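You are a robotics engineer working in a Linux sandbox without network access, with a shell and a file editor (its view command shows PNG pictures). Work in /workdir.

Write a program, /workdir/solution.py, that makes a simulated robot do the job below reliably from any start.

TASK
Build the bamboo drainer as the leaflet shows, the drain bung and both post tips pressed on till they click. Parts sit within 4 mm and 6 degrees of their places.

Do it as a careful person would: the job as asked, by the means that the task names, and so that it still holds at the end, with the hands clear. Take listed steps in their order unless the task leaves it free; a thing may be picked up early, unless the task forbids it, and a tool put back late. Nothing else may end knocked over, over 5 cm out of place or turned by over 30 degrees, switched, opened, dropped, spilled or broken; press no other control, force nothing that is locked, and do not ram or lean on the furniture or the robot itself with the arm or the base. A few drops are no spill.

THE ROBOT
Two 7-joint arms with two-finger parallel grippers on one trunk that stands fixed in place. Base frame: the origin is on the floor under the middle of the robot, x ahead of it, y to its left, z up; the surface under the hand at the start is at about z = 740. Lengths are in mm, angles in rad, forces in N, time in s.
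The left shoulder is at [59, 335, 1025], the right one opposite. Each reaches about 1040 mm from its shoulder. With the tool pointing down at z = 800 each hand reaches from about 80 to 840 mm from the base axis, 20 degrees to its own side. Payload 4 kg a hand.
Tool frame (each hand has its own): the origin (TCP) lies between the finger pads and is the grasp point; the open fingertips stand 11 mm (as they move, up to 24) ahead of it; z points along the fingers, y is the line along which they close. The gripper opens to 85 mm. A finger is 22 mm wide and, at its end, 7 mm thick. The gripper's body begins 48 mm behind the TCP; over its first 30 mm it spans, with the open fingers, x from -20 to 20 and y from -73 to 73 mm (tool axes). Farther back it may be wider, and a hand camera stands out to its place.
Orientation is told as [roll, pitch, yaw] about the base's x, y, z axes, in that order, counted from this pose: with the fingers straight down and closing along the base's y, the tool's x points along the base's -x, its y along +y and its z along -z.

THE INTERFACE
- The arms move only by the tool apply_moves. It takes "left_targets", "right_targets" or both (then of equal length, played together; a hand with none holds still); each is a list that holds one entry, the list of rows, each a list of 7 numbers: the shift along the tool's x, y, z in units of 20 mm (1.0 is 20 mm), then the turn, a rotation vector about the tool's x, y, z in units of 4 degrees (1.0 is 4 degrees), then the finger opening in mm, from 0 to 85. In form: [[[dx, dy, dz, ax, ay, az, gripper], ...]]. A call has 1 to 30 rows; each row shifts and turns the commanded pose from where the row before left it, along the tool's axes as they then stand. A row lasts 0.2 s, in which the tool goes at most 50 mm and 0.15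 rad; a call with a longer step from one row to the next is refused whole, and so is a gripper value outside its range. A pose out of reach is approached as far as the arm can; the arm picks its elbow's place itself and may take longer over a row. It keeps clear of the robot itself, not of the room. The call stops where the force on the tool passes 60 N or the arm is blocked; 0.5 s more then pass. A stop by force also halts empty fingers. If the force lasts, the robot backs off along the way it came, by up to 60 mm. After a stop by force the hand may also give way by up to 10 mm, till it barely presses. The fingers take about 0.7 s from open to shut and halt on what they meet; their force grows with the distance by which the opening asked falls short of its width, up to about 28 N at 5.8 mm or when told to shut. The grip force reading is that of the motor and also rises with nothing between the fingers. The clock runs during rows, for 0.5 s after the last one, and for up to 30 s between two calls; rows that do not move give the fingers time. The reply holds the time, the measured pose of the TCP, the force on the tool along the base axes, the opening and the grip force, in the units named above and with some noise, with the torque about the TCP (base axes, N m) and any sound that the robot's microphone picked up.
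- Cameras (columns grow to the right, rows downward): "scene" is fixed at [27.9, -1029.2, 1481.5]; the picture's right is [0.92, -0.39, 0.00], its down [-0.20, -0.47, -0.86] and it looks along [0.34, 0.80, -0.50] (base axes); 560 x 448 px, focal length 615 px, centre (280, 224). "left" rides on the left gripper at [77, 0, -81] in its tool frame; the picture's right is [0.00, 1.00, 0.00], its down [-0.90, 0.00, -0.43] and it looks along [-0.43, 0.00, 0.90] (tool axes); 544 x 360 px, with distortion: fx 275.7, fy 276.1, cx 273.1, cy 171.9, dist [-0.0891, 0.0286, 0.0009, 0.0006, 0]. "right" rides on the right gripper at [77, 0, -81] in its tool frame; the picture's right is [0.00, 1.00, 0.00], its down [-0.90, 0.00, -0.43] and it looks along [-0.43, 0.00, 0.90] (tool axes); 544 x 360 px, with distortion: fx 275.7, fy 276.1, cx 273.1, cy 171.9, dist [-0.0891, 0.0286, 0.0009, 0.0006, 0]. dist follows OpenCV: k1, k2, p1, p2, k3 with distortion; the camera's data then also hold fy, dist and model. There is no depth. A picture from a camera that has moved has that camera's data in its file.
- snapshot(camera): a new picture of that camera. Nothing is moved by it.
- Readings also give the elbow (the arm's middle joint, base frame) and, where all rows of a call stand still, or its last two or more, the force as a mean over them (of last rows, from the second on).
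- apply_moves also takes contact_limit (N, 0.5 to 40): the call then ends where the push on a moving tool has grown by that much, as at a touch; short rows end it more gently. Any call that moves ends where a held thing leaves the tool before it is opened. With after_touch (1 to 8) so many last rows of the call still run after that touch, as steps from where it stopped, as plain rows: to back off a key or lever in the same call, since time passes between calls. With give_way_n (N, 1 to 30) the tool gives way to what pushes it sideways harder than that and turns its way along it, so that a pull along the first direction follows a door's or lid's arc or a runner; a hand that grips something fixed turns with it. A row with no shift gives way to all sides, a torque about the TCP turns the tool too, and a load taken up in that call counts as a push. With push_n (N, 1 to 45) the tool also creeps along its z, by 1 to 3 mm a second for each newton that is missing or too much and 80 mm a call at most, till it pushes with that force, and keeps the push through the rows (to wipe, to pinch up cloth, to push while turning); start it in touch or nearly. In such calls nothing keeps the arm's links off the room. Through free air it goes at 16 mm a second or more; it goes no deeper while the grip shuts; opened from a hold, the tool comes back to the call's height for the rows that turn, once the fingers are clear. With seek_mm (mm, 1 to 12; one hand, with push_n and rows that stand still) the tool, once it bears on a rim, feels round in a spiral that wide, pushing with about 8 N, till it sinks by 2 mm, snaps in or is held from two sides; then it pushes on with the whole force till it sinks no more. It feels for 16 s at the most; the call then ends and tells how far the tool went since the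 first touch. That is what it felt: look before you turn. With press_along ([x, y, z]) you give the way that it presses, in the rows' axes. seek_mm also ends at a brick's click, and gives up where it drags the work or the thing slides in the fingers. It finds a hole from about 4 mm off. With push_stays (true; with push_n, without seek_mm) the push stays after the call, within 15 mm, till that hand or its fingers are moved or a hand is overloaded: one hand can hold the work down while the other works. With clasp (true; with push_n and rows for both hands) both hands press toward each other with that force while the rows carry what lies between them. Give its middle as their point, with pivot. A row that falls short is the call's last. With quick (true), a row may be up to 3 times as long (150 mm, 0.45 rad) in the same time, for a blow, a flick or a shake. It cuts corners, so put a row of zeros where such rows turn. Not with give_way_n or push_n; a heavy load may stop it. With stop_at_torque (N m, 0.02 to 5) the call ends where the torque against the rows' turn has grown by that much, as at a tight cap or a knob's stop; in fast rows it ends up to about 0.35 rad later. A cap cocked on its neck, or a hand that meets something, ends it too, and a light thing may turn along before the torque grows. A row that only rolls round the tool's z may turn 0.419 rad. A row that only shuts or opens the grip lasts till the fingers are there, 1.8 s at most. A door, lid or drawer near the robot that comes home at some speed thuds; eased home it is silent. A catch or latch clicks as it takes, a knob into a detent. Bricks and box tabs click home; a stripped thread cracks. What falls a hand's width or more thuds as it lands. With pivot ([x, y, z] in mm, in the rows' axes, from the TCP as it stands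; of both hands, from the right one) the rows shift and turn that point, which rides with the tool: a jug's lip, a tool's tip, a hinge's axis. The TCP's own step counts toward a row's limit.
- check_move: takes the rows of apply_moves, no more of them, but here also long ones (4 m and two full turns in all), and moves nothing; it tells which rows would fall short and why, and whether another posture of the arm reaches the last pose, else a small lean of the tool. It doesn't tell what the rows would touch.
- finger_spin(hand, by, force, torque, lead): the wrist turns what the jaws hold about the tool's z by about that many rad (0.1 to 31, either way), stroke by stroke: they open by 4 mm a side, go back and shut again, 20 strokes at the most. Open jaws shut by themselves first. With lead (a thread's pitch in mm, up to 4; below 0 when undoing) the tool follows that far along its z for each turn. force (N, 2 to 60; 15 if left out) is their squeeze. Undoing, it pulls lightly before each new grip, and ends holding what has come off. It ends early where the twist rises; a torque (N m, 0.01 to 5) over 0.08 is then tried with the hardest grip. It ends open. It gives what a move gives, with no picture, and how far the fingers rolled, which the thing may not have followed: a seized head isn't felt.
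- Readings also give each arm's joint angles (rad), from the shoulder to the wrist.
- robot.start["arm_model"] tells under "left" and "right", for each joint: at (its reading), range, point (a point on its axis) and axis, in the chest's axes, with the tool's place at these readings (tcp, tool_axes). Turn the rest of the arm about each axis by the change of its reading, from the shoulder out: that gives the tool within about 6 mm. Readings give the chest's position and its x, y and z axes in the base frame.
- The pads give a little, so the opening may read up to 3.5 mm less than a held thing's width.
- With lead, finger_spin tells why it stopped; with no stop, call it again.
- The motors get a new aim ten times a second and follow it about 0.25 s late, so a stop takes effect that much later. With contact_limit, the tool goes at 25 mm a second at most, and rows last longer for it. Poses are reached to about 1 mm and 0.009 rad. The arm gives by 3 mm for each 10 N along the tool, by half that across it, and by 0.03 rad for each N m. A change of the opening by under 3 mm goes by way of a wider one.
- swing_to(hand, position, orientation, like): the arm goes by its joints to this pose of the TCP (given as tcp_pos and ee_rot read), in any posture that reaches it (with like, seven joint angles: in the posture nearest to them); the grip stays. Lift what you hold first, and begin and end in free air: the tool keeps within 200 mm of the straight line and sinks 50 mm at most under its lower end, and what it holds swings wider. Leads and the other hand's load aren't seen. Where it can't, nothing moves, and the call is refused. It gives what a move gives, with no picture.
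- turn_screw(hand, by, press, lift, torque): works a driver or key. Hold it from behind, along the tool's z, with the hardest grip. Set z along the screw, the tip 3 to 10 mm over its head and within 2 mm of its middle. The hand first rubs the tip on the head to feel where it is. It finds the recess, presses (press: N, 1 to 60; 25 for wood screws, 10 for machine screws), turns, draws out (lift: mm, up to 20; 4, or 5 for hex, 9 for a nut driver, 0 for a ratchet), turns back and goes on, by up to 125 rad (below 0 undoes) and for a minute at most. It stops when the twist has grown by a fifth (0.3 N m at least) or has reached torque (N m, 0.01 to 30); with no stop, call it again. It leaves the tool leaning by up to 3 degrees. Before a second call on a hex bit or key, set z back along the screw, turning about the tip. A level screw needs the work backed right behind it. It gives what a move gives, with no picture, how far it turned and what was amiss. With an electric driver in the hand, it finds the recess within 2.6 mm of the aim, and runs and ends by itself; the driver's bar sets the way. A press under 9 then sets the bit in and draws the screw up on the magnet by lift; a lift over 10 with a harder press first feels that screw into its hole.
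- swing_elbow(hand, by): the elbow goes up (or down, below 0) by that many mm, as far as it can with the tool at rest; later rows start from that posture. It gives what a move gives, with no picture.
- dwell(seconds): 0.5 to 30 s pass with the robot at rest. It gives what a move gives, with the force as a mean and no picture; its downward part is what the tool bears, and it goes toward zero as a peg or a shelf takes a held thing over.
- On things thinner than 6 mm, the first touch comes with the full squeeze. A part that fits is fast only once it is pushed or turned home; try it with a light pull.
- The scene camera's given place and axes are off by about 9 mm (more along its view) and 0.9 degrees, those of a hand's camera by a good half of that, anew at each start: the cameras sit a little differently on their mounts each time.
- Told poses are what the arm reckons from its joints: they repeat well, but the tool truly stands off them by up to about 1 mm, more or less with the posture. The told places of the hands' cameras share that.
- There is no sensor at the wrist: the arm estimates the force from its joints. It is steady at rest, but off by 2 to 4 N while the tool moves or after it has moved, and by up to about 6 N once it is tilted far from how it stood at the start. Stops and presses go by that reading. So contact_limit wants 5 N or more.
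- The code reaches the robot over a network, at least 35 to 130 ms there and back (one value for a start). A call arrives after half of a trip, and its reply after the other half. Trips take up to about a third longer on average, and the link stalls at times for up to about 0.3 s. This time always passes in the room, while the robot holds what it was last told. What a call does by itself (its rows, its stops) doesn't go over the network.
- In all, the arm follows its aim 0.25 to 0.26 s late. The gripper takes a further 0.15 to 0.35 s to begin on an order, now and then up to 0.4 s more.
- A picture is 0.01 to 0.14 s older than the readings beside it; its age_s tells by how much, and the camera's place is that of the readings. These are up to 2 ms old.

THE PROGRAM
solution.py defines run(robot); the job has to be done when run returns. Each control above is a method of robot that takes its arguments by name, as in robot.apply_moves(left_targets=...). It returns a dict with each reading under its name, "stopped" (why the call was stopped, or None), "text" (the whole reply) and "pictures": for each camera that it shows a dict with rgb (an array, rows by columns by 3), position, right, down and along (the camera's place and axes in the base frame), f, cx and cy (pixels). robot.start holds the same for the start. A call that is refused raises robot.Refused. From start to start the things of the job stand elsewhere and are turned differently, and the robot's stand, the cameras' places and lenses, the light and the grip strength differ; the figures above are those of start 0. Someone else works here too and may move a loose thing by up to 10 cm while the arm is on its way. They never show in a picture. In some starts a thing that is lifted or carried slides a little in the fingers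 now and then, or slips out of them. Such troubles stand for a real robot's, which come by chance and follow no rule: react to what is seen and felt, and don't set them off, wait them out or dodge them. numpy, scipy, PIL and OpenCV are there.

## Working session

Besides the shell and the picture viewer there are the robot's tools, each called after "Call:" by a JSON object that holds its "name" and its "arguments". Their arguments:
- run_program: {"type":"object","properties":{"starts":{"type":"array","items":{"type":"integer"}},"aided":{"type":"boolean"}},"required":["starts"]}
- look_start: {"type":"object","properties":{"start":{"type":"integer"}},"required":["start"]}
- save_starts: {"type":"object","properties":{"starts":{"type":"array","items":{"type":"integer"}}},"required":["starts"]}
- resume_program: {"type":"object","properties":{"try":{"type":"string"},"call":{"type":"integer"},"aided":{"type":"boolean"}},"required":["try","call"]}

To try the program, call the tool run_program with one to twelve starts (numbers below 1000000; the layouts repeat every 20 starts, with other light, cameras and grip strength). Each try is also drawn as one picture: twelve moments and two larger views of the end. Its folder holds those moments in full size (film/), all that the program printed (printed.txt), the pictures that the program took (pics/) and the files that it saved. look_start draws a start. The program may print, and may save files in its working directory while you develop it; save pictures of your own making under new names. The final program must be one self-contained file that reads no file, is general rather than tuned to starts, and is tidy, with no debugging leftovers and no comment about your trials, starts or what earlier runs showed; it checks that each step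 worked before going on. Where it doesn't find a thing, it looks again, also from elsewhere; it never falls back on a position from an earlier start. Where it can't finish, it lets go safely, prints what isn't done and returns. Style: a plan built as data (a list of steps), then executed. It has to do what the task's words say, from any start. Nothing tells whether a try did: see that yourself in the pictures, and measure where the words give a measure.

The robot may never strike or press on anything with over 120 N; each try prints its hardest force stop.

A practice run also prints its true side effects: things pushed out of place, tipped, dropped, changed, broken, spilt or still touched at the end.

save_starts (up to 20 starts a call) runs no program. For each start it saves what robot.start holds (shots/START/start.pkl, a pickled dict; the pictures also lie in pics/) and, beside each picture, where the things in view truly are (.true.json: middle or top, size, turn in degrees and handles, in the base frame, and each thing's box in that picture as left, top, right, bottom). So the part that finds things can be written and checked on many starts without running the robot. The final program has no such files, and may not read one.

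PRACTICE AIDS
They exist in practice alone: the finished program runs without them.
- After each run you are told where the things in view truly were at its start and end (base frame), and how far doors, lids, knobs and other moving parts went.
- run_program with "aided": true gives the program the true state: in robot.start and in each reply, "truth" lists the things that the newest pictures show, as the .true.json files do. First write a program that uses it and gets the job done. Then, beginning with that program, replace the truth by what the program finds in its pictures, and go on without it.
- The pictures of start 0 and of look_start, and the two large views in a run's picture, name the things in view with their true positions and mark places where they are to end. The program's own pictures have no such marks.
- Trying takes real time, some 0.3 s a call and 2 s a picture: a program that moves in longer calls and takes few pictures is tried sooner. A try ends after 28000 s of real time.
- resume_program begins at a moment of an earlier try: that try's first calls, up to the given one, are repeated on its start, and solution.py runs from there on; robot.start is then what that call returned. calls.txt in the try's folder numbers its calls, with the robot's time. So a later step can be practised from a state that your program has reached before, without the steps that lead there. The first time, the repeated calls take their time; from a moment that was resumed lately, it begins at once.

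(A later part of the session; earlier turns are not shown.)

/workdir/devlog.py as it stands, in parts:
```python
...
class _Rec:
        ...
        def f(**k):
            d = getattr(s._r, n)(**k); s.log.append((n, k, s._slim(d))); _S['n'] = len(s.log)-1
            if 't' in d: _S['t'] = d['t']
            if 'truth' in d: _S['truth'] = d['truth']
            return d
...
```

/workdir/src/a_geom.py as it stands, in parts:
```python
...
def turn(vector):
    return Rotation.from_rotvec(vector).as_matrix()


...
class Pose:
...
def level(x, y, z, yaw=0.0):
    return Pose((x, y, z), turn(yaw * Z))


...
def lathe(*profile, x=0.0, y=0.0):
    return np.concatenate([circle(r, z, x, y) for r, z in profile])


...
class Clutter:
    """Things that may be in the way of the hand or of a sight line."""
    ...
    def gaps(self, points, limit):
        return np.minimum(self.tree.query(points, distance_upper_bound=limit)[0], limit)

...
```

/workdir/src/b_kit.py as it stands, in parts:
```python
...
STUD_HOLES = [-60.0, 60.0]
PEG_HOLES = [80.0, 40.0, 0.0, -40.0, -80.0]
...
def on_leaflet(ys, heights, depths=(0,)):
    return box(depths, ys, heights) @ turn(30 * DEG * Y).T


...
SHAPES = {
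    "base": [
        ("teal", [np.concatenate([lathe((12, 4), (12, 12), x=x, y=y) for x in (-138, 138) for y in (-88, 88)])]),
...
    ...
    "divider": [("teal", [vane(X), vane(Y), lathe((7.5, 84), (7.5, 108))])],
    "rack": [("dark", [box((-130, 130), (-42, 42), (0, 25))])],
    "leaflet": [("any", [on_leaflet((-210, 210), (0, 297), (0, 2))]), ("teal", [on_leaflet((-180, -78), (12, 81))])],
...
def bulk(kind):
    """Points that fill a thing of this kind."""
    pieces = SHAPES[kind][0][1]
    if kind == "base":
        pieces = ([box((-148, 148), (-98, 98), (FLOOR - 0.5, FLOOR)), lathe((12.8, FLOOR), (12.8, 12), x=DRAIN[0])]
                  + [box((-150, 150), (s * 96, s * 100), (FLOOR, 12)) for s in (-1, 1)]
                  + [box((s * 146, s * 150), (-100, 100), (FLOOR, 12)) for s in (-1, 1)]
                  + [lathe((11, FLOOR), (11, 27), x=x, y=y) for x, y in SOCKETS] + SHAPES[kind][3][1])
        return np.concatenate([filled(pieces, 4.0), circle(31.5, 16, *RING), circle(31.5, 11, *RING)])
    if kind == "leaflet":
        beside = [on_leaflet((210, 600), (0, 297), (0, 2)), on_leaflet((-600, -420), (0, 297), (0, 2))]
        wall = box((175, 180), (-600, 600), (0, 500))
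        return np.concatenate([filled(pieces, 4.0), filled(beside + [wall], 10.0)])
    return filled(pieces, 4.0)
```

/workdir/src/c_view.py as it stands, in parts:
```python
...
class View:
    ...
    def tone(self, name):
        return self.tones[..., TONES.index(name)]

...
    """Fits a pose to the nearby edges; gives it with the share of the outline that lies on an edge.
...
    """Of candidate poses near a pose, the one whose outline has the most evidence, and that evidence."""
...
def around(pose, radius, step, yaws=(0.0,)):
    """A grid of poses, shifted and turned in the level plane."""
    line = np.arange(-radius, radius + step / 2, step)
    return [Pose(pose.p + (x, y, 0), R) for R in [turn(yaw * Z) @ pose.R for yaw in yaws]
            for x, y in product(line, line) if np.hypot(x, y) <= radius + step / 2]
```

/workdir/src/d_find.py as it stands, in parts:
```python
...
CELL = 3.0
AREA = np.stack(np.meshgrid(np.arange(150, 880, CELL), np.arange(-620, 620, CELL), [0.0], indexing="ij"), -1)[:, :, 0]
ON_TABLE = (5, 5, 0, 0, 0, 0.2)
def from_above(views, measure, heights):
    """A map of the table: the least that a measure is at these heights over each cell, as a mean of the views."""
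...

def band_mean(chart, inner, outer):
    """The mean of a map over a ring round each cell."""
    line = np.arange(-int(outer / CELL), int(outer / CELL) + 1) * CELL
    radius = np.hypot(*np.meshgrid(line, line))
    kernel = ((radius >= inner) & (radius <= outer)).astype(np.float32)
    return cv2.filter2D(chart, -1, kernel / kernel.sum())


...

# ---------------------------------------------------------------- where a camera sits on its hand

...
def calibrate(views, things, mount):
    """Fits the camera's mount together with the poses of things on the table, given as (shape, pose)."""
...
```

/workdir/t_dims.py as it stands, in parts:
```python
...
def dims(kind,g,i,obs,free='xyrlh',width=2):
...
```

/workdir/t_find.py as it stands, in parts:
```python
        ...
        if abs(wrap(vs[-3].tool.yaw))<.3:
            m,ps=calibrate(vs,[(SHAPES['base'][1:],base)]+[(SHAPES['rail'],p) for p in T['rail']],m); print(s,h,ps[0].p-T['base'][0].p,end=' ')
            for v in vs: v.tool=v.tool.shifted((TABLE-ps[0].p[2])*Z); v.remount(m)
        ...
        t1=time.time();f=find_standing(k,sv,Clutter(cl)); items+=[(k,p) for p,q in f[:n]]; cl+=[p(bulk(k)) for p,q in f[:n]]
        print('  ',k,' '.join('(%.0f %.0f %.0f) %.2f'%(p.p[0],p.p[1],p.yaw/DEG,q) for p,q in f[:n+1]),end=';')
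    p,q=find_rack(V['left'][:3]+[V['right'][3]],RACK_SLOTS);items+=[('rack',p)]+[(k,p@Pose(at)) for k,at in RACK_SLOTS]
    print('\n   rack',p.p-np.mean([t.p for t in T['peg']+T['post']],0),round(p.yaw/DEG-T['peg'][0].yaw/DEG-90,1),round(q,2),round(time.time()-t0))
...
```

View /workdir/tmp/a.png

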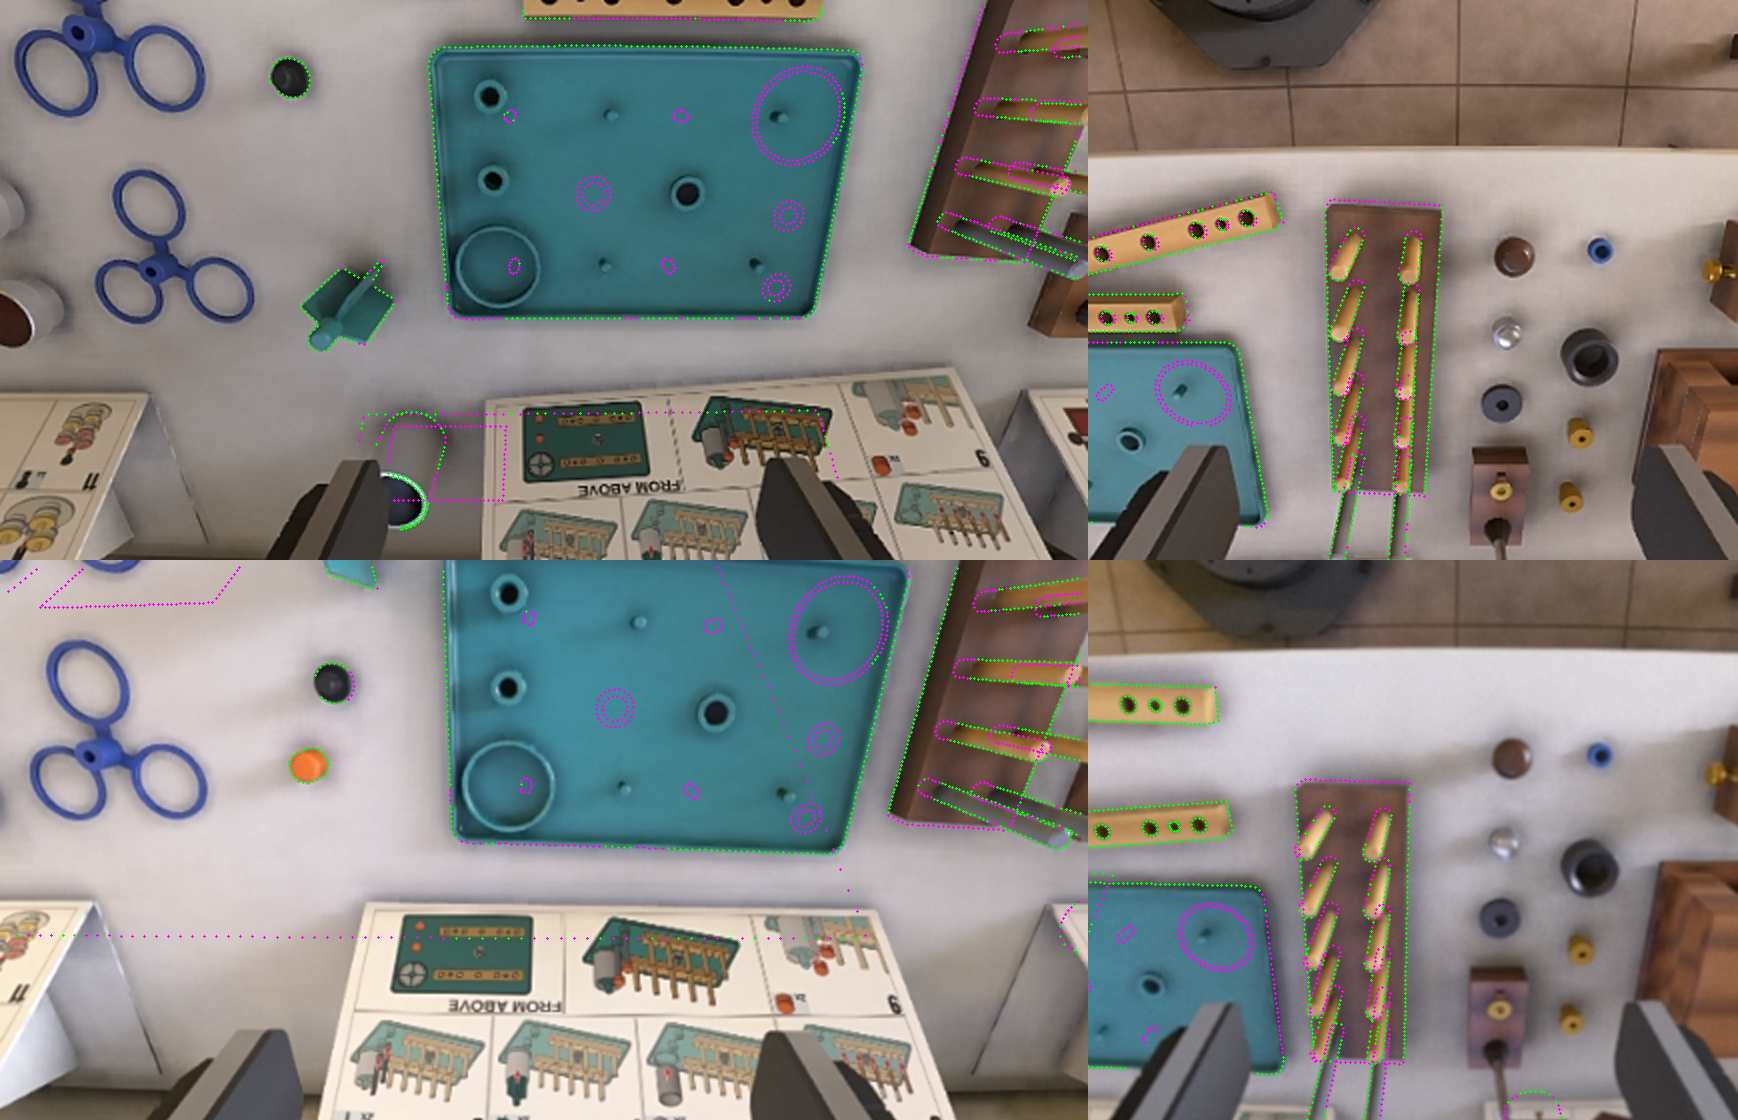

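```bash
cd /workdir
python3 - <<'EOF'
s=open('src/d_find.py').read()
a=s.index("def band_mean");b=s.index("# ---------------------------------------------------------------- where a camera")
s=s[:a]+'''def likely_places(layers, yaws, count, apart=24):
    """The poses at which a pattern fits best. Each of its layers is (map, points, weight)."""
    scores = []
    for yaw in yaws:
        scores.append(0)
        for chart, points, weight in layers:
            cells = np.round(level(0, 0, 0, yaw)(points)[:, :2] / CELL).astype(int)
            half = np.abs(cells).max()
            kernel = np.zeros((2 * half + 1, 2 * half + 1), np.float32)
            np.add.at(kernel, tuple((cells + half).T), weight / len(points))
            scores[-1] = scores[-1] + cv2.filter2D(chart, -1, kernel, borderType=cv2.BORDER_CONSTANT)
    best, which, found = np.max(scores, 0), np.argmax(scores, 0), []
    while len(found) < count and best.max() > 0.25:
        cell = np.unravel_index(best.argmax(), best.shape)
        found.append(level(*AREA[cell][:2], TABLE, yaws[which[cell]]))
        best[np.linalg.norm(AREA - AREA[cell], axis=2) < apart] = 0
    return found


def rings(*radii):
    return lathe(*[(r, 0) for r in radii])


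def frame_of(length, width):
    """Points along the sides of a rectangle."""
    return np.r_[box(np.linspace(-length / 2, length / 2, 15), (-width / 2, width / 2), [0]),
                 box((-length / 2, length / 2), np.linspace(-width / 2, width / 2, 9), [0])]


def guess_base(views):
    teal = from_above(views, lambda v: v.tone("teal"), [8])
    places = likely_places([(teal, frame_of(290, 190), 1), (teal, frame_of(310, 210), -1)], np.r_[0:180:2] * DEG, 1)
    return [[place, place @ level(0, 0, 0, np.pi)] for place in places]


def guess_rail(views):
    wood = from_above(views, lambda v: v.tone("wood") * np.clip(5 - v.tone("dark"), 0, 1), [22])
    holes = box(PEG_HOLES + STUD_HOLES, [0], [0])
    layers = [(wood, frame_of(186, 18), 1), (wood, frame_of(206, 48), -0.7), (wood, holes, -0.5)]
    return [[place] for place in likely_places(layers, np.r_[0:180:2] * DEG, 8, 22)]


def guess_tip(views):
    orange = from_above(views, lambda v: v.tone("orange"), [3, 18])
    return [[place] for place in likely_places([(orange, rings(3, 8), 1), (orange, rings(18), -1)], [0], 5)]


def blackness(view):
    return np.clip((view.tone("dark") - 3) / 2, 0, 1) * (np.ptp(view.rgb, axis=2) < 0.2 * view.rgb.max(2) + 8)


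def guess_bung(views):
    black = from_above(views, blackness, [10, 22])
    return [[place] for place in likely_places([(black, rings(3, 8), 1), (black, rings(20), -2)], [0], 6)]


def guess_cup(views):
    def edges(view):
        return np.clip(cv2.morphologyEx(view.tone("dark"), cv2.MORPH_GRADIENT, np.ones((3, 3))) / 2, 0, 1)

    rim = from_above(views, edges, [88])
    return [[place] for place in likely_places([(rim, rings(26.5), 1.5), (rim, rings(12, 18, 38), -1.5)], [0], 6)]


def guess_divider(views):
    teal = from_above(views, lambda v: v.tone("teal"), [5, 35, 70, 100])
    places = likely_places([(teal, rings(0, 5), 1), (teal, rings(34), -1)], [0], 3)
    return [[place @ level(0, 0, 0, yaw) for yaw in np.r_[0:90:10] * DEG] for place in places]


def guess_leaflet(views):
    teal = from_above(views, lambda v: v.tone("teal"), [40])
    places = likely_places([(teal, frame_of(45, 92), 1), (teal, frame_of(100, 120), -1)], [0], 4, 40)
    return [[place @ level(x, 0, 0, yaw) for yaw in np.r_[-12:13:3] * DEG for x in (-10, 10)] for place in places]


GUESSES = {"base": guess_base, "rail": guess_rail, "tip": guess_tip, "bung": guess_bung, "cup": guess_cup,
           "divider": guess_divider, "leaflet": guess_leaflet}


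def find_standing(kind, views, clutter=None):
    """The things of this kind that stand on the table, as (pose, quality), the clearest first."""
    found = []
    for guesses in GUESSES[kind](views):
        tried = [best_of(views, SHAPES[kind], guess, around(guess, 9, 3)) for guess in guesses]
        found.append(refine(views, SHAPES[kind], max(tried, key=lambda hit: hit[1])[0], ON_TABLE, None, clutter))
    found.sort(key=lambda hit: -hit[1])
    return [(pose, quality) for i, (pose, quality) in enumerate(found)
            if Clutter([other(bulk(kind)) for other, _ in found[:i]]).gaps(pose(10 * Z), 6) == 6]


def find_rack(views, slots):
    """The poses that the rack may have, given the slots that are filled, as (pose, quality)."""
    def brownness(view):
        return view.rgb[..., 0] > np.maximum(1.15 * view.rgb[..., 1], 1.2 * view.rgb[..., 2])

    brown = from_above(views, brownness, [25])
    wood = cv2.blur(from_above(views, lambda v: v.tone("wood"), [35, 60, 88]), (3, 3))
    layers = [(brown, frame_of(238, 72), 1), (brown, frame_of(272, 104), -1)]
    layers += [(wood, [at], 0.1) for kind, at in slots if kind == "peg"]
    shape = SHAPES["rack"] + [(SHAPES[kind][0][0], [np.maximum(SHAPES[kind][0][1][0], (-9, -9, 20)) + at])
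                              for kind, at in slots]
    found = []
    for place in likely_places(layers, np.r_[0:360:4] * DEG, 1):
        for guess in (place, place @ level(0, 0, 0, np.pi)):
            pose, _ = best_of(views, shape, guess, around(guess, 8, 2, np.r_[-3:4] * DEG))
            found.append(refine(views, shape, pose, ON_TABLE))
    return sorted(found, key=lambda hit: -hit[1])


'''+s[b:]
open('src/d_find.py','w').write(s)
s=open('src/b_kit.py').read()
s=s.replace('''    return box(depths, ys, heights) @ turn(30 * DEG * Y).T
''','''    """A patch of the leaning leaflet, whose origin lies under its picture of the drainer from above."""
    return Pose((-23, 129, 0), turn(30 * DEG * Y))(box(depths, ys, heights))
''').replace("wall = box((175, 180), (-600, 600), (0, 500))","wall = box((152, 156), (-500, 700), (0, 500))").replace("box((-130, 130), (-42, 42), (0, 25))","box((-126, 126), (-42, 42), (0, 25))")
open('src/b_kit.py','w').write(s)
s=open('t_find.py').read()
s=s.replace("RACK_SLOTS);items","RACK_SLOTS)[0];items").replace("print(s,h,ps[0].p-T['base'][0].p,end=' ')","print(s,h,ps[0].p-T['base'][0].p,end=' ')").replace("for p,q in f[:n+1]),end","for p,q in f[:n]),'|%.2f'%f[n][1] if len(f)>n else '',end")
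s=s.replace("ims=[];","from t_dims import dims\nob={};ims=[];").replace("    out[s]=","    for k,p in items: ob.setdefault(k,[]).extend((v,p) for v in (V['left'][:3] if k in('rack',) else V['right']))\n    out[s]=")
s+="""
dims('rack',0,0,ob['rack'],'xyabh',3)
"""
open('t_find.py','w').write(s)
EOF
python3 t_find.py
```

```text
1 right [0.16 0.15 0.2 ] 1 left [ 0.24  0.44 -0.21] 
   base (527 -48 -90) 0.82 ;   leaflet (679 -288 2) 0.58 |0.32;   rail (368 -103 97) 0.98 (306 49 92) 0.88 ;   cup (560 -247 9) 0.83 |0.35;   divider (455 -257 -5) 0.74 |0.07;   tip (287 -247 15) 1.00 (463 -324 -15) 0.99 |0.40;   bung (591 -332 -18) 0.94 |0.61;
   rack [-0.47  0.57 -5.  ] 0.5 0.75 22
4 right [-0.38  0.07 -0.39] 
   base (540 56 -91) 0.74 ;   leaflet (749 -43 -1) 0.61 |0.26;   rail (354 37 91) 0.88 (473 348 2) 0.71 ;   cup (665 -173 11) 0.78 |0.40;   divider (550 -166 1) 0.61 |0.04;   tip (429 -218 15) 0.92 (400 -45 -15) 0.87 ;   bung (468 -166 18) 0.82 |0.43;
   rack [-1.53 -0.4  -5.  ] -0.1 0.55 20
5 right [-0.16  0.24 -0.29] 
   base (553 -18 -90) 0.88 ;   leaflet (754 -62 5) 0.61 |0.27;   rail (362 84 102) 0.91 (423 -5 90) 0.86 ;   cup (779 -215 15) 0.80 |0.42;   divider (627 -236 55) 0.81 |0.09;   tip (379 -267 13) 0.98 (406 -159 11) 0.95 |0.42;   bung (468 -268 -15) 0.99 |0.45;
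   rack [-0.41 -1.48 -5.  ] -0.3 0.73 20
11 right [ 0.79 -0.88  0.01] 
   base (482 87 -90) 0.79 ;   leaflet (649 24 0) 0.59 |0.18;   rail (252 153 83) 0.96 (315 23 89) 0.86 ;   cup (476 -120 35) 0.61 |0.47;   divider (261 -142 73) 0.54 |0.10;   tip (320 168 16) 1.00 (397 -194 -18) 0.96 ;   bung (596 -112 64) 0.89 |0.58;
   rack [ 1.03 -0.09 -5.  ] 0.0 0.81 20
12 right [-0.14  0.97  0.  ] 12 left [0.4  0.29 0.18] 
   base (454 10 -88) 0.84 ;   leaflet (604 -104 -0) 0.60 |0.26;   rail (242 -64 97) 0.99 (295 52 90) 0.90 ;   cup (484 -212 10) 0.76 |0.36;   divider (648 -285 76) 0.81 |0.07;   tip (317 -233 14) 1.00 (310 -150 -14) 1.00 |0.45;   bung (366 -225 55) 1.00 |0.48;
   rack [-0.49  0.33 -5.  ] -0.0 0.72 22
15 right [ 0.15 -0.49  1.49] 
   base (458 101 -92) 0.73 ;   leaflet (638 -14 -0) 0.58 |0.21;   rail (256 83 89) 0.76 (307 102 88) 0.69 ;   cup (535 -122 9) 0.82 |0.39;   divider (284 -179 24) 0.63 |0.07;   tip (664 -199 15) 0.89 (388 -107 -11) 0.83 ;   bung (279 -82 10) 0.74 |0.49;
   rack [ 0.67 -2.52 -5.  ] 0.8 0.77 22
16 right [-0.29  0.13 -0.24] 
   base (533 80 -91) 0.67 ;   leaflet (449 -3 -3) 0.24 |0.20;   rail (400 74 89) 0.69 (308 156 75) 0.64 ;   cup (569 -120 -9) 0.78 |0.47;   divider (343 8 4) 0.48 |0.11;   tip (511 -141 -20) 0.94 (492 -188 17) 0.91 |0.29;   bung (440 -127 19) 0.84 |0.67;
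   rack [ 2.86 -2.37 -5.  ] -0.4 0.67 22
17 right [ 0.08 -0.27 -0.23] 17 left [ 0.33  0.18 -1.24] 
   base (529 7 -92) 0.84 ;   leaflet (705 -139 -1) 0.68 |0.24;   rail (378 41 93) 0.99 (281 43 87) 0.94 ;   cup (340 -255 -10) 0.50 |0.39;   divider (426 -194 8) 0.69 |0.07;   tip (567 -248 15) 0.97 (316 -156 -16) 0.90 |0.43;   bung (511 -222 19) 0.98 |0.55;
   rack [-0.17  0.4  -5.  ] -0.1 0.72 23
rack dark 0 x=0.39 y=-0.13 a=127.45 b=41.95 h=24.27 n 3496 res 0.28
```

```bash
cd /workdir && ls -la && wc -l src/*.py && cat src/a_geom.py src/b_kit.py
```

```text
total 80
drwxr-xr-x  9 agent agent 4096 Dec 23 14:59 .
drwxr-xr-x 22 root  root  4096 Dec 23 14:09 ..
drwxr-xr-x  2 agent agent 4096 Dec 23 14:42 __pycache__
-rw-r--r--  1 agent agent 3452 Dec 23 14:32 ba.py
-rw-r--r--  1 agent agent 1276 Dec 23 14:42 devlog.py
-rw-r--r--  1 agent agent 1654 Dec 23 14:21 lib0.py
-rw-r--r--  1 agent agent 2593 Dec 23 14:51 off.py
drwxr-xr-x  2 agent agent 4096 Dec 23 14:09 pics
drwxr-xr-x 16 agent agent 4096 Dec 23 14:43 runs
drwxr-xr-x 22 agent agent 4096 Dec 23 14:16 shots
-rw-r--r--  1 agent agent 3679 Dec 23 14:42 solution.py
drwxr-xr-x  2 agent agent 4096 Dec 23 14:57 src
drwxr-xr-x  3 agent agent 4096 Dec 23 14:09 start0
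-rw-r--r--  1 agent agent 1682 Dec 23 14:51 t_cal.py
-rw-r--r--  1 agent agent 2879 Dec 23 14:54 t_dims.py
-rw-r--r--  1 agent agent 1447 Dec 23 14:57 t_dims2.py
-rw-r--r--  1 agent agent 1872 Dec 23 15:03 t_find.py
drwxr-xr-x  2 agent agent 4096 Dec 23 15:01 tmp
-rw-r--r--  1 agent agent 1330 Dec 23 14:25 util.py
  107 src/a_geom.py
   63 src/b_kit.py
  215 src/c_view.py
  174 src/d_find.py
  559 total
"""Builds the bamboo drainer as its leaflet shows.

The hand cameras find the parts by fitting their shapes to the edges in the pictures. Each part is
then picked, measured in the fingers, set into its place by touch, and checked.
Lengths are in mm, angles in rad, forces in N.
"""
from dataclasses import dataclass, field
from functools import lru_cache
from itertools import product

import cv2
import numpy as np
from scipy.optimize import least_squares
from scipy.spatial import ConvexHull, cKDTree
from scipy.spatial.transform import Rotation

DEG = np.pi / 180
X, Y, Z = np.eye(3)
TABLE = 740.0


# ---------------------------------------------------------------- geometry

def turn(vector):
    return Rotation.from_rotvec(vector).as_matrix()


def unit(v):
    return v / np.maximum(np.linalg.norm(v, axis=-1, keepdims=True), 1e-9)


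def wrap(angle, period=2 * np.pi):
    return (angle + period / 2) % period - period / 2


def flat(v):
    """The length of a vector as seen from above."""
    return float(np.hypot(v[0], v[1]))


class Pose:
    def __init__(self, p=(0, 0, 0), R=np.eye(3)):
        self.p, self.R = np.array(p, float), R

    def __matmul__(self, other):
        return Pose(self(other.p), self.R @ other.R)

    def __call__(self, points):
        return np.asarray(points, float) @ self.R.T + self.p

    def inverse(self):
        return Pose(-self.R.T @ self.p, self.R.T)

    def shifted(self, by):
        return Pose(self.p + by, self.R)

    @property
    def yaw(self):
        return np.arctan2(self.R[1, 0], self.R[0, 0])

    @property
    def tilt(self):
        return np.arccos(np.clip(self.R[2, 2], -1, 1))


def level(x, y, z, yaw=0.0):
    return Pose((x, y, z), turn(yaw * Z))


def circle(r, z, x=0.0, y=0.0, n=40):
    a = np.linspace(0, 2 * np.pi, n, endpoint=False)
    return np.stack([x + r * np.cos(a), y + r * np.sin(a), np.full(n, float(z))], 1)


def lathe(*profile, x=0.0, y=0.0):
    return np.concatenate([circle(r, z, x, y) for r, z in profile])


def box(xs, ys, zs):
    return np.array(list(product(xs, ys, zs)), float)


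def filled(pieces, spacing):
    """Points that fill these convex pieces."""
    clouds = []
    for piece in pieces:
        lines = [np.linspace(a, b, int(np.ceil((b - a) / spacing)) + 1) for a, b in zip(piece.min(0), piece.max(0))]
        grid = np.stack(np.meshgrid(*lines), -1).reshape(-1, 3)
        faces = np.unique(ConvexHull(piece).equations.round(5), axis=0)
        heights = grid @ faces[:, :3].T + faces[:, 3]
        outside = np.maximum(heights.max(1), 0)
        clouds.append((grid - outside[:, None] * faces[heights.argmax(1), :3])[outside < spacing / 2])
    return np.concatenate(clouds)


class Clutter:
    """Things that may be in the way of the hand or of a sight line."""

    def __init__(self, clouds):
        self.tree = cKDTree(np.concatenate([np.zeros((1, 3))] + clouds), balanced_tree=False)

    def gaps(self, points, limit):
        return np.minimum(self.tree.query(points, distance_upper_bound=limit)[0], limit)

    def hides(self, eye, points):
        trail = points[:, None] + unit(eye - points)[:, None] * np.arange(6, 170, 4.0)[:, None]
        return (self.gaps(trail, 3.2) < 3.2).any(1)


# ---------------------------------------------------------------- the kit

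FLOOR = 5.0
DRAIN = (-35.0, 0.0)
RING = (108.0, 56.0)
SOCKETS = [(108.0, -12.0), (108.0, -68.0)]
RAIL_SEATS = [(-35.0, 55.0), (-35.0, -55.0)]
STUD_HOLES = [-60.0, 60.0]
PEG_HOLES = [80.0, 40.0, 0.0, -40.0, -80.0]
RACK_SLOTS = ([("peg", (x, y, 5)) for x in (63, 21, -21, -63, -105) for y in (-22, 22)]
              + [("post", (105, y, 5)) for y in (-22, 22)])


def vane(axis):
    across = np.cross(Z, axis)
    return np.array([s * r * axis + t * across + z * Z
                     for r, z in ((25.5, 0), (25.5, 80), (7, 88)) for s in (-1, 1) for t in (-1.5, 1.5)])


def on_leaflet(ys, heights, depths=(0,)):
    """A patch of the leaning leaflet, whose origin lies under its picture of the drainer from above."""
    return Pose((-23, 129, 0), turn(30 * DEG * Y))(box(depths, ys, heights))


# A shape is a list of (tone, convex pieces), with its foot at z = 0. The first entry is the thing's
# body; the others are marks on it. The tone tells the inside of the outline from the outside.
SHAPES = {
    "base": [
        ("teal", [np.concatenate([lathe((12, 4), (12, 12), x=x, y=y) for x in (-138, 138) for y in (-88, 88)])]),
        ("dark", [circle(6.25, 26.7, *at) for at in SOCKETS] + [circle(8.4, 11.4, *DRAIN), circle(29.7, 16.6, *RING)]),
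        ("light", [circle(10.9, 27, *at) for at in SOCKETS] + [circle(12.8, 11.8, *DRAIN), circle(33, 17, *RING)]),
        ("any", [lathe((3.6, FLOOR), (3.6, 20.5), x=x + along, y=y) for x, y in RAIL_SEATS for along in STUD_HOLES])],
    "rail": [
        ("wood", [box((-97, 97), (-12, 12), (0, 22))]),
        ("dark", [circle(5.95, 22, x) for x in PEG_HOLES] + [circle(4.15, 22, x) for x in STUD_HOLES])],
    "peg": [("wood", [lathe((5, 0), (6, 1), (6, 89), (5, 90))])],
    "post": [("any", [lathe((5, 0), (6, 1), (6, 124), (5, 125))])],
    "tip": [("orange", [lathe((11, 0), (11, 18), (9, 20))])],
    "bung": [("dark", [lathe((8, 0), (8, 7)), lathe((13, 7), (13, 11)), lathe((7, 11), (7, 26))])],
    "cup": [("any", [lathe((29.3, 0), (29.3, 88))]), ("dark", [circle(26.3, 88)]), ("any", [circle(29.3, 88)])],
    "divider": [("teal", [vane(X), vane(Y), lathe((7.5, 84), (7.5, 108))])],
    "rack": [("dark", [box((-126, 126), (-42, 42), (0, 25))])],
    "leaflet": [("any", [on_leaflet((-210, 210), (0, 297), (0, 2))]), ("teal", [on_leaflet((-180, -78), (12, 81))])],
}


@lru_cache(None)
def bulk(kind):
    """Points that fill a thing of this kind."""
    pieces = SHAPES[kind][0][1]
    if kind == "base":
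        pieces = ([box((-148, 148), (-98, 98), (FLOOR - 0.5, FLOOR)), lathe((12.8, FLOOR), (12.8, 12), x=DRAIN[0])]
                  + [box((-150, 150), (s * 96, s * 100), (FLOOR, 12)) for s in (-1, 1)]
                  + [box((s * 146, s * 150), (-100, 100), (FLOOR, 12)) for s in (-1, 1)]
                  + [lathe((11, FLOOR), (11, 27), x=x, y=y) for x, y in SOCKETS] + SHAPES[kind][3][1])
        return np.concatenate([filled(pieces, 4.0), circle(31.5, 16, *RING), circle(31.5, 11, *RING)])
    if kind == "leaflet":
        beside = [on_leaflet((210, 600), (0, 297), (0, 2)), on_leaflet((-600, -420), (0, 297), (0, 2))]
        wall = box((152, 156), (-500, 700), (0, 500))
        return np.concatenate([filled(pieces, 4.0), filled(beside + [wall], 10.0)])
    return filled(pieces, 4.0)
```

```bash
cd /workdir && cat src/c_view.py
```

```text
# ---------------------------------------------------------------- the gripper's shape

def reach_of_fingers(opening):
    """How far the fingertips stand ahead of the TCP."""
    return np.sqrt(57.15 ** 2 - (opening / 2 - 5.2) ** 2) - 33.0


def finger_pieces(opening):
    """The two fingers as convex pieces in the tool frame."""
    w, tip = opening / 2, reach_of_fingers(opening)
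    outlines = [(11, [(w, tip), (w + 7, tip), (w + 7, tip - 38), (w, tip - 38)]),
                (8, [(w + 7, tip - 6), (w + 13, tip - 10), (w + 15, tip - 38), (w + 7, tip - 38)]),
                (19.5, [(w + 2, tip - 40), (w + 15, tip - 39), (19, -78), (6, -74)]),
                (14, [(w + 15, tip - 42), (w + 30, tip - 46), (64 + w / 5, -68), (w + 15, -75)])]
    return [np.array([(x, side * y, z) for x in (-half, half) for y, z in outline])
            for half, outline in outlines for side in (-1, 1)]


# ---------------------------------------------------------------- pictures

TONES = ["teal", "wood", "orange", "dark", "light", "any"]


def sample(image, uv):
    """The image's values at these (column, row) places."""
    spots = uv.reshape(-1, uv.shape[-2], 2).astype(np.float32)
    values = cv2.remap(image, spots, None, cv2.INTER_LINEAR, borderMode=cv2.BORDER_REPLICATE)
    return values.reshape(uv.shape[:-1] + image.shape[2:])


def colour_cast(rgb):
    """The colour that the grey table has in this picture."""
    pixels = rgb[:rgb.shape[0] * 3 // 5].reshape(-1, 3).astype(float)
    top = pixels.max(1)
    grey = pixels[(np.ptp(pixels, axis=1) < 0.25 * top) & (top > 0.55 * np.percentile(top, 90)) & (top < 253)]
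    return np.median(grey / grey.mean(1, keepdims=True), axis=0) if len(grey) > 500 else np.ones(3)


class View:
    """A hand camera's picture, with the pose of the tool that took it."""

    def __init__(self, picture, tool, opening, mount, cast):
        self.tool, self.opening = tool, opening
        self.focal = np.array([picture["f"], picture.get("fy", picture["f"])])
        self.centre = np.array([picture["cx"], picture["cy"]])
        self.dist = np.array(picture.get("dist", np.zeros(5)), float)
        self.rgb = cv2.GaussianBlur((picture["rgb"] / cast).astype(np.float32), (0, 0), 0.6)
        self.size = np.array(self.rgb.shape[1::-1])
        r, g, b = np.moveaxis(self.rgb, 2, 0)
        top = self.rgb.max(2) + 8
        light = np.log((self.rgb.mean(2) + 8) / np.percentile(top, 90)) / 0.2
        tones = [np.clip((np.minimum(g, b) - r - np.maximum(b - 1.3 * g, 0)) / top / 0.22 - 0.2, 0, 1),
                 np.clip((np.minimum(r, g) - b) / top / 0.16 - 0.5, 0, 1),
                 np.clip((r - g) / top / 0.15 - 1.9, 0, 1) * np.clip((g - b) / top / 0.1 - 0.3, 0, 1),
                 -light]
        self.tones = np.stack(tones, 2).astype(np.float32)
        self.remount(mount)

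    def remount(self, mount):
        self.camera = self.tool @ mount
        self.fingers = self.cover([self.tool(piece) for piece in finger_pieces(self.opening)], 2)

    def tone(self, name):
        return self.tones[..., TONES.index(name)]

    def slopes(self, points, camera=None):
        local = (camera or self.camera).inverse()(points)
        return local[..., :2] / np.maximum(local[..., 2:], 10)

    def project(self, points, camera=None):
        x, y = np.moveaxis(np.clip(self.slopes(points, camera), -3, 3), -1, 0)
        k1, k2, p1, p2, k3 = self.dist
        r2 = np.minimum(x * x + y * y, 2.2)
        radial = 1 + r2 * (k1 + r2 * (k2 + r2 * k3))
        bent = [x * radial + 2 * p1 * x * y + p2 * (r2 + 2 * x * x),
                y * radial + p1 * (r2 + 2 * y * y) + 2 * p2 * x * y]
        return np.stack(bent, -1) * self.focal + self.centre

    def on_plane(self, uv, z):
        """Where the sight lines of these pixels meet the level plane at this height."""
        slopes = ((np.asarray(uv, float) - self.centre) / self.focal).reshape(-1, 1, 2)
        slopes = cv2.undistortPoints(slopes, np.eye(3), self.dist)[:, 0]
        rays = np.c_[slopes, np.ones(len(slopes))] @ self.camera.R.T
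        return self.camera.p + rays * (z - self.camera.p[2]) / np.minimum(rays[:, 2:], -0.05)

    def cover(self, pieces, margin=0):
        """The mask of the pixels that these convex pieces cover."""
        mask = np.zeros(self.rgb.shape[:2], np.uint8)
        for piece in pieces:
            cv2.fillConvexPoly(mask, cv2.convexHull(np.round(self.project(piece)).astype(np.int32)), 1)
        return cv2.dilate(mask, np.ones((2 * margin + 1, 2 * margin + 1), np.uint8))

    def shows(self, uv):
        """Which of these pixels lie in the picture and beside the fingers."""
        return ((uv > 3) & (uv < self.size - 4)).all(-1) & (sample(self.fingers, uv) == 0)

    def evidence(self, uv, normals, tones):
        """How much it looks, from 0 to 1, as if outlines of these tones ran through these pixels."""
        inner, outer = uv - 1.5 * normals, uv + 1.5 * normals
        step = sample(self.tones, inner) - sample(self.tones, outer)
        a, b = sample(self.rgb, inner), sample(self.rgb, outer)
        change = np.linalg.norm((a - b) / (a + b + 30), axis=-1, keepdims=True) / 0.12
        steps = np.concatenate([step[..., :3] * 2, step[..., 3:], -step[..., 3:], change], -1)
        chosen = np.broadcast_to(tones, uv.shape[:-1])[..., None]
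        return np.clip(np.take_along_axis(steps, chosen, -1)[..., 0], 0, 1)


# ---------------------------------------------------------------- fitting shapes to pictures

def outline(view, shape, pose, clutter=None, spacing=2.5):
    """The visible outline of a shape: its points (own frame), their outward normals (picture) and tones."""
    found = []
    for tone, pieces in shape:
        flats = [(view.slopes(pose(piece)) * view.focal).astype(np.float32) for piece in pieces]
        hulls = [cv2.convexHull(f, returnPoints=False)[:, 0] for f in flats]
        hulls = [np.append(hull, hull[0]) for hull in hulls]
        for i, piece in enumerate(pieces):
            corners, rim = piece[hulls[i]], flats[i][hulls[i]]
            run = np.r_[0, np.cumsum(np.linalg.norm(np.diff(rim, axis=0), axis=1))]
            at = np.linspace(0, run[-1], int(np.clip(run[-1] / spacing, 12, 240)), endpoint=False)
            behind, points, ahead = (np.stack([np.interp((at + d) % run[-1], run, c) for c in corners.T], 1)
                                     for d in (-0.5, 0, 0.5))
            along = unit(view.project(pose(ahead)) - view.project(pose(behind)))
            keep = view.shows(view.project(pose(points)))
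            spots = view.slopes(pose(points)) * view.focal
            for j in set(range(len(pieces))) - {i}:
                other = flats[j][hulls[j]]
                if (other.min(0) < rim.max(0)).all() and (other.max(0) > rim.min(0)).all():
                    outward = unit(np.diff(other, axis=0))[:, ::-1] * (1, -1)
                    keep &= ((spots[:, None] - other[:-1]) * outward).sum(2).max(1) > 0.7
            found.append((points[keep], along[keep, ::-1] * (1, -1), np.full(keep.sum(), TONES.index(tone))))
    points, normals, tones = (np.concatenate(column) for column in zip(*found))
    keep = ~clutter.hides(view.camera.p, pose(points)) if clutter else slice(None)
    return points[keep], normals[keep], tones[keep]


def nearest_edges(view, uv, normals, tones, width):
    """For each outline pixel: how far along its normal the fitting edge lies, and how clear that is."""
    steps = np.arange(-width - 0.25, width + 0.3, 0.25)
    spots = uv + steps[:, None, None] * normals
    slope = np.linalg.norm(sample(view.rgb, spots + 0.7 * normals) - sample(view.rgb, spots - 0.7 * normals), axis=2)
    slope = cv2.GaussianBlur(slope, (1, 7), 1.5, borderType=cv2.BORDER_REPLICATE)
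    before, here, after = slope[:-2], slope[1:-1], slope[2:]
    clear = view.evidence(spots[1:-1], normals, tones) * ((here >= before) & (here > after))
    best = (clear * np.sqrt(here) / (1 + (steps[1:-1, None] / width) ** 2)).argmax(0), np.arange(len(uv))
    peak = 0.125 * (after[best] - before[best]) / np.maximum(2 * here[best] - before[best] - after[best], 1e-3)
    return steps[1:-1][best[0]] + np.clip(peak, -0.125, 0.125), clear[best]


class Match:
    """A shape's outline, tied to the edges near it in one picture."""

    def __init__(self, view, shape, pose, width, clutter=None):
        self.view = view
        self.points, self.normals, self.tones = outline(view, shape, pose, clutter)
        self.edges, self.clear = np.zeros((0, 2)), np.zeros(0)
        if len(self.points):
            uv = view.project(pose(self.points))
            off, self.clear = nearest_edges(view, uv, self.normals, self.tones, width)
            self.edges = uv + off[:, None] * self.normals

    def misses(self, pose, camera=None):
        return ((self.view.project(pose(self.points), camera) - self.edges) * self.normals).sum(1)

    def hits(self, pose):
        return (np.abs(self.misses(pose)) < 1.0) * np.minimum(2 * self.clear, 1)


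def nudged(pose, change, frame):
    """The pose, shifted along and turned about the axes of a frame."""
    return frame @ Pose(change[:3], turn(change[3:])) @ frame.inverse() @ pose


def refine(views, shape, pose, play, frame=None, clutter=None, widths=(3.0, 2.0, 1.5)):
    """Fits a pose to the nearby edges; gives it with the share of the outline that lies on an edge.

    play tells how far it may well shift along, and turn about, the axes of the frame."""
    frame = frame or Pose(pose.p)
    play = np.array(play, float)
    spread = np.diag(play)[:, play > 0]
    x, fitted = np.zeros(spread.shape[1]), pose
    for width in widths:
        matches = [Match(view, shape, fitted, width, clutter) for view in views]
        if sum(len(match.points) for match in matches) < 8:
            return pose, 0.0

        def residuals(x):
            moved = nudged(pose, spread @ x, frame)
            return np.concatenate([match.misses(moved) * match.clear for match in matches] + [0.5 * x])

        x = least_squares(residuals, x, loss="cauchy", f_scale=width / 4, x_scale="jac", max_nfev=15).x
        fitted = nudged(pose, spread @ x, frame)
    return fitted, float(np.concatenate([match.hits(fitted) for match in matches]).mean())


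def best_of(views, shape, pose, candidates, clutter=None):
    """Of candidate poses near a pose, the one whose outline has the most evidence, and that evidence."""
    turns, places = np.array([c.R for c in candidates]), np.array([c.p for c in candidates])
    total, count = np.zeros(len(candidates)), 0
    for view in views:
        points, normals, tones = outline(view, shape, pose, clutter, 5.0)
        if len(points):
            uv = view.project(np.einsum("cij,pj->cpi", turns, points) + places[:, None])
            total += (view.evidence(uv, normals, tones) * view.shows(uv)).sum(1)
            count += len(points)
    return candidates[total.argmax()], total.max() / max(count, 8)


def around(pose, radius, step, yaws=(0.0,)):
    """A grid of poses, shifted and turned in the level plane."""
    line = np.arange(-radius, radius + step / 2, step)
    return [Pose(pose.p + (x, y, 0), R) for R in [turn(yaw * Z) @ pose.R for yaw in yaws]
            for x, y in product(line, line) if np.hypot(x, y) <= radius + step / 2]
```

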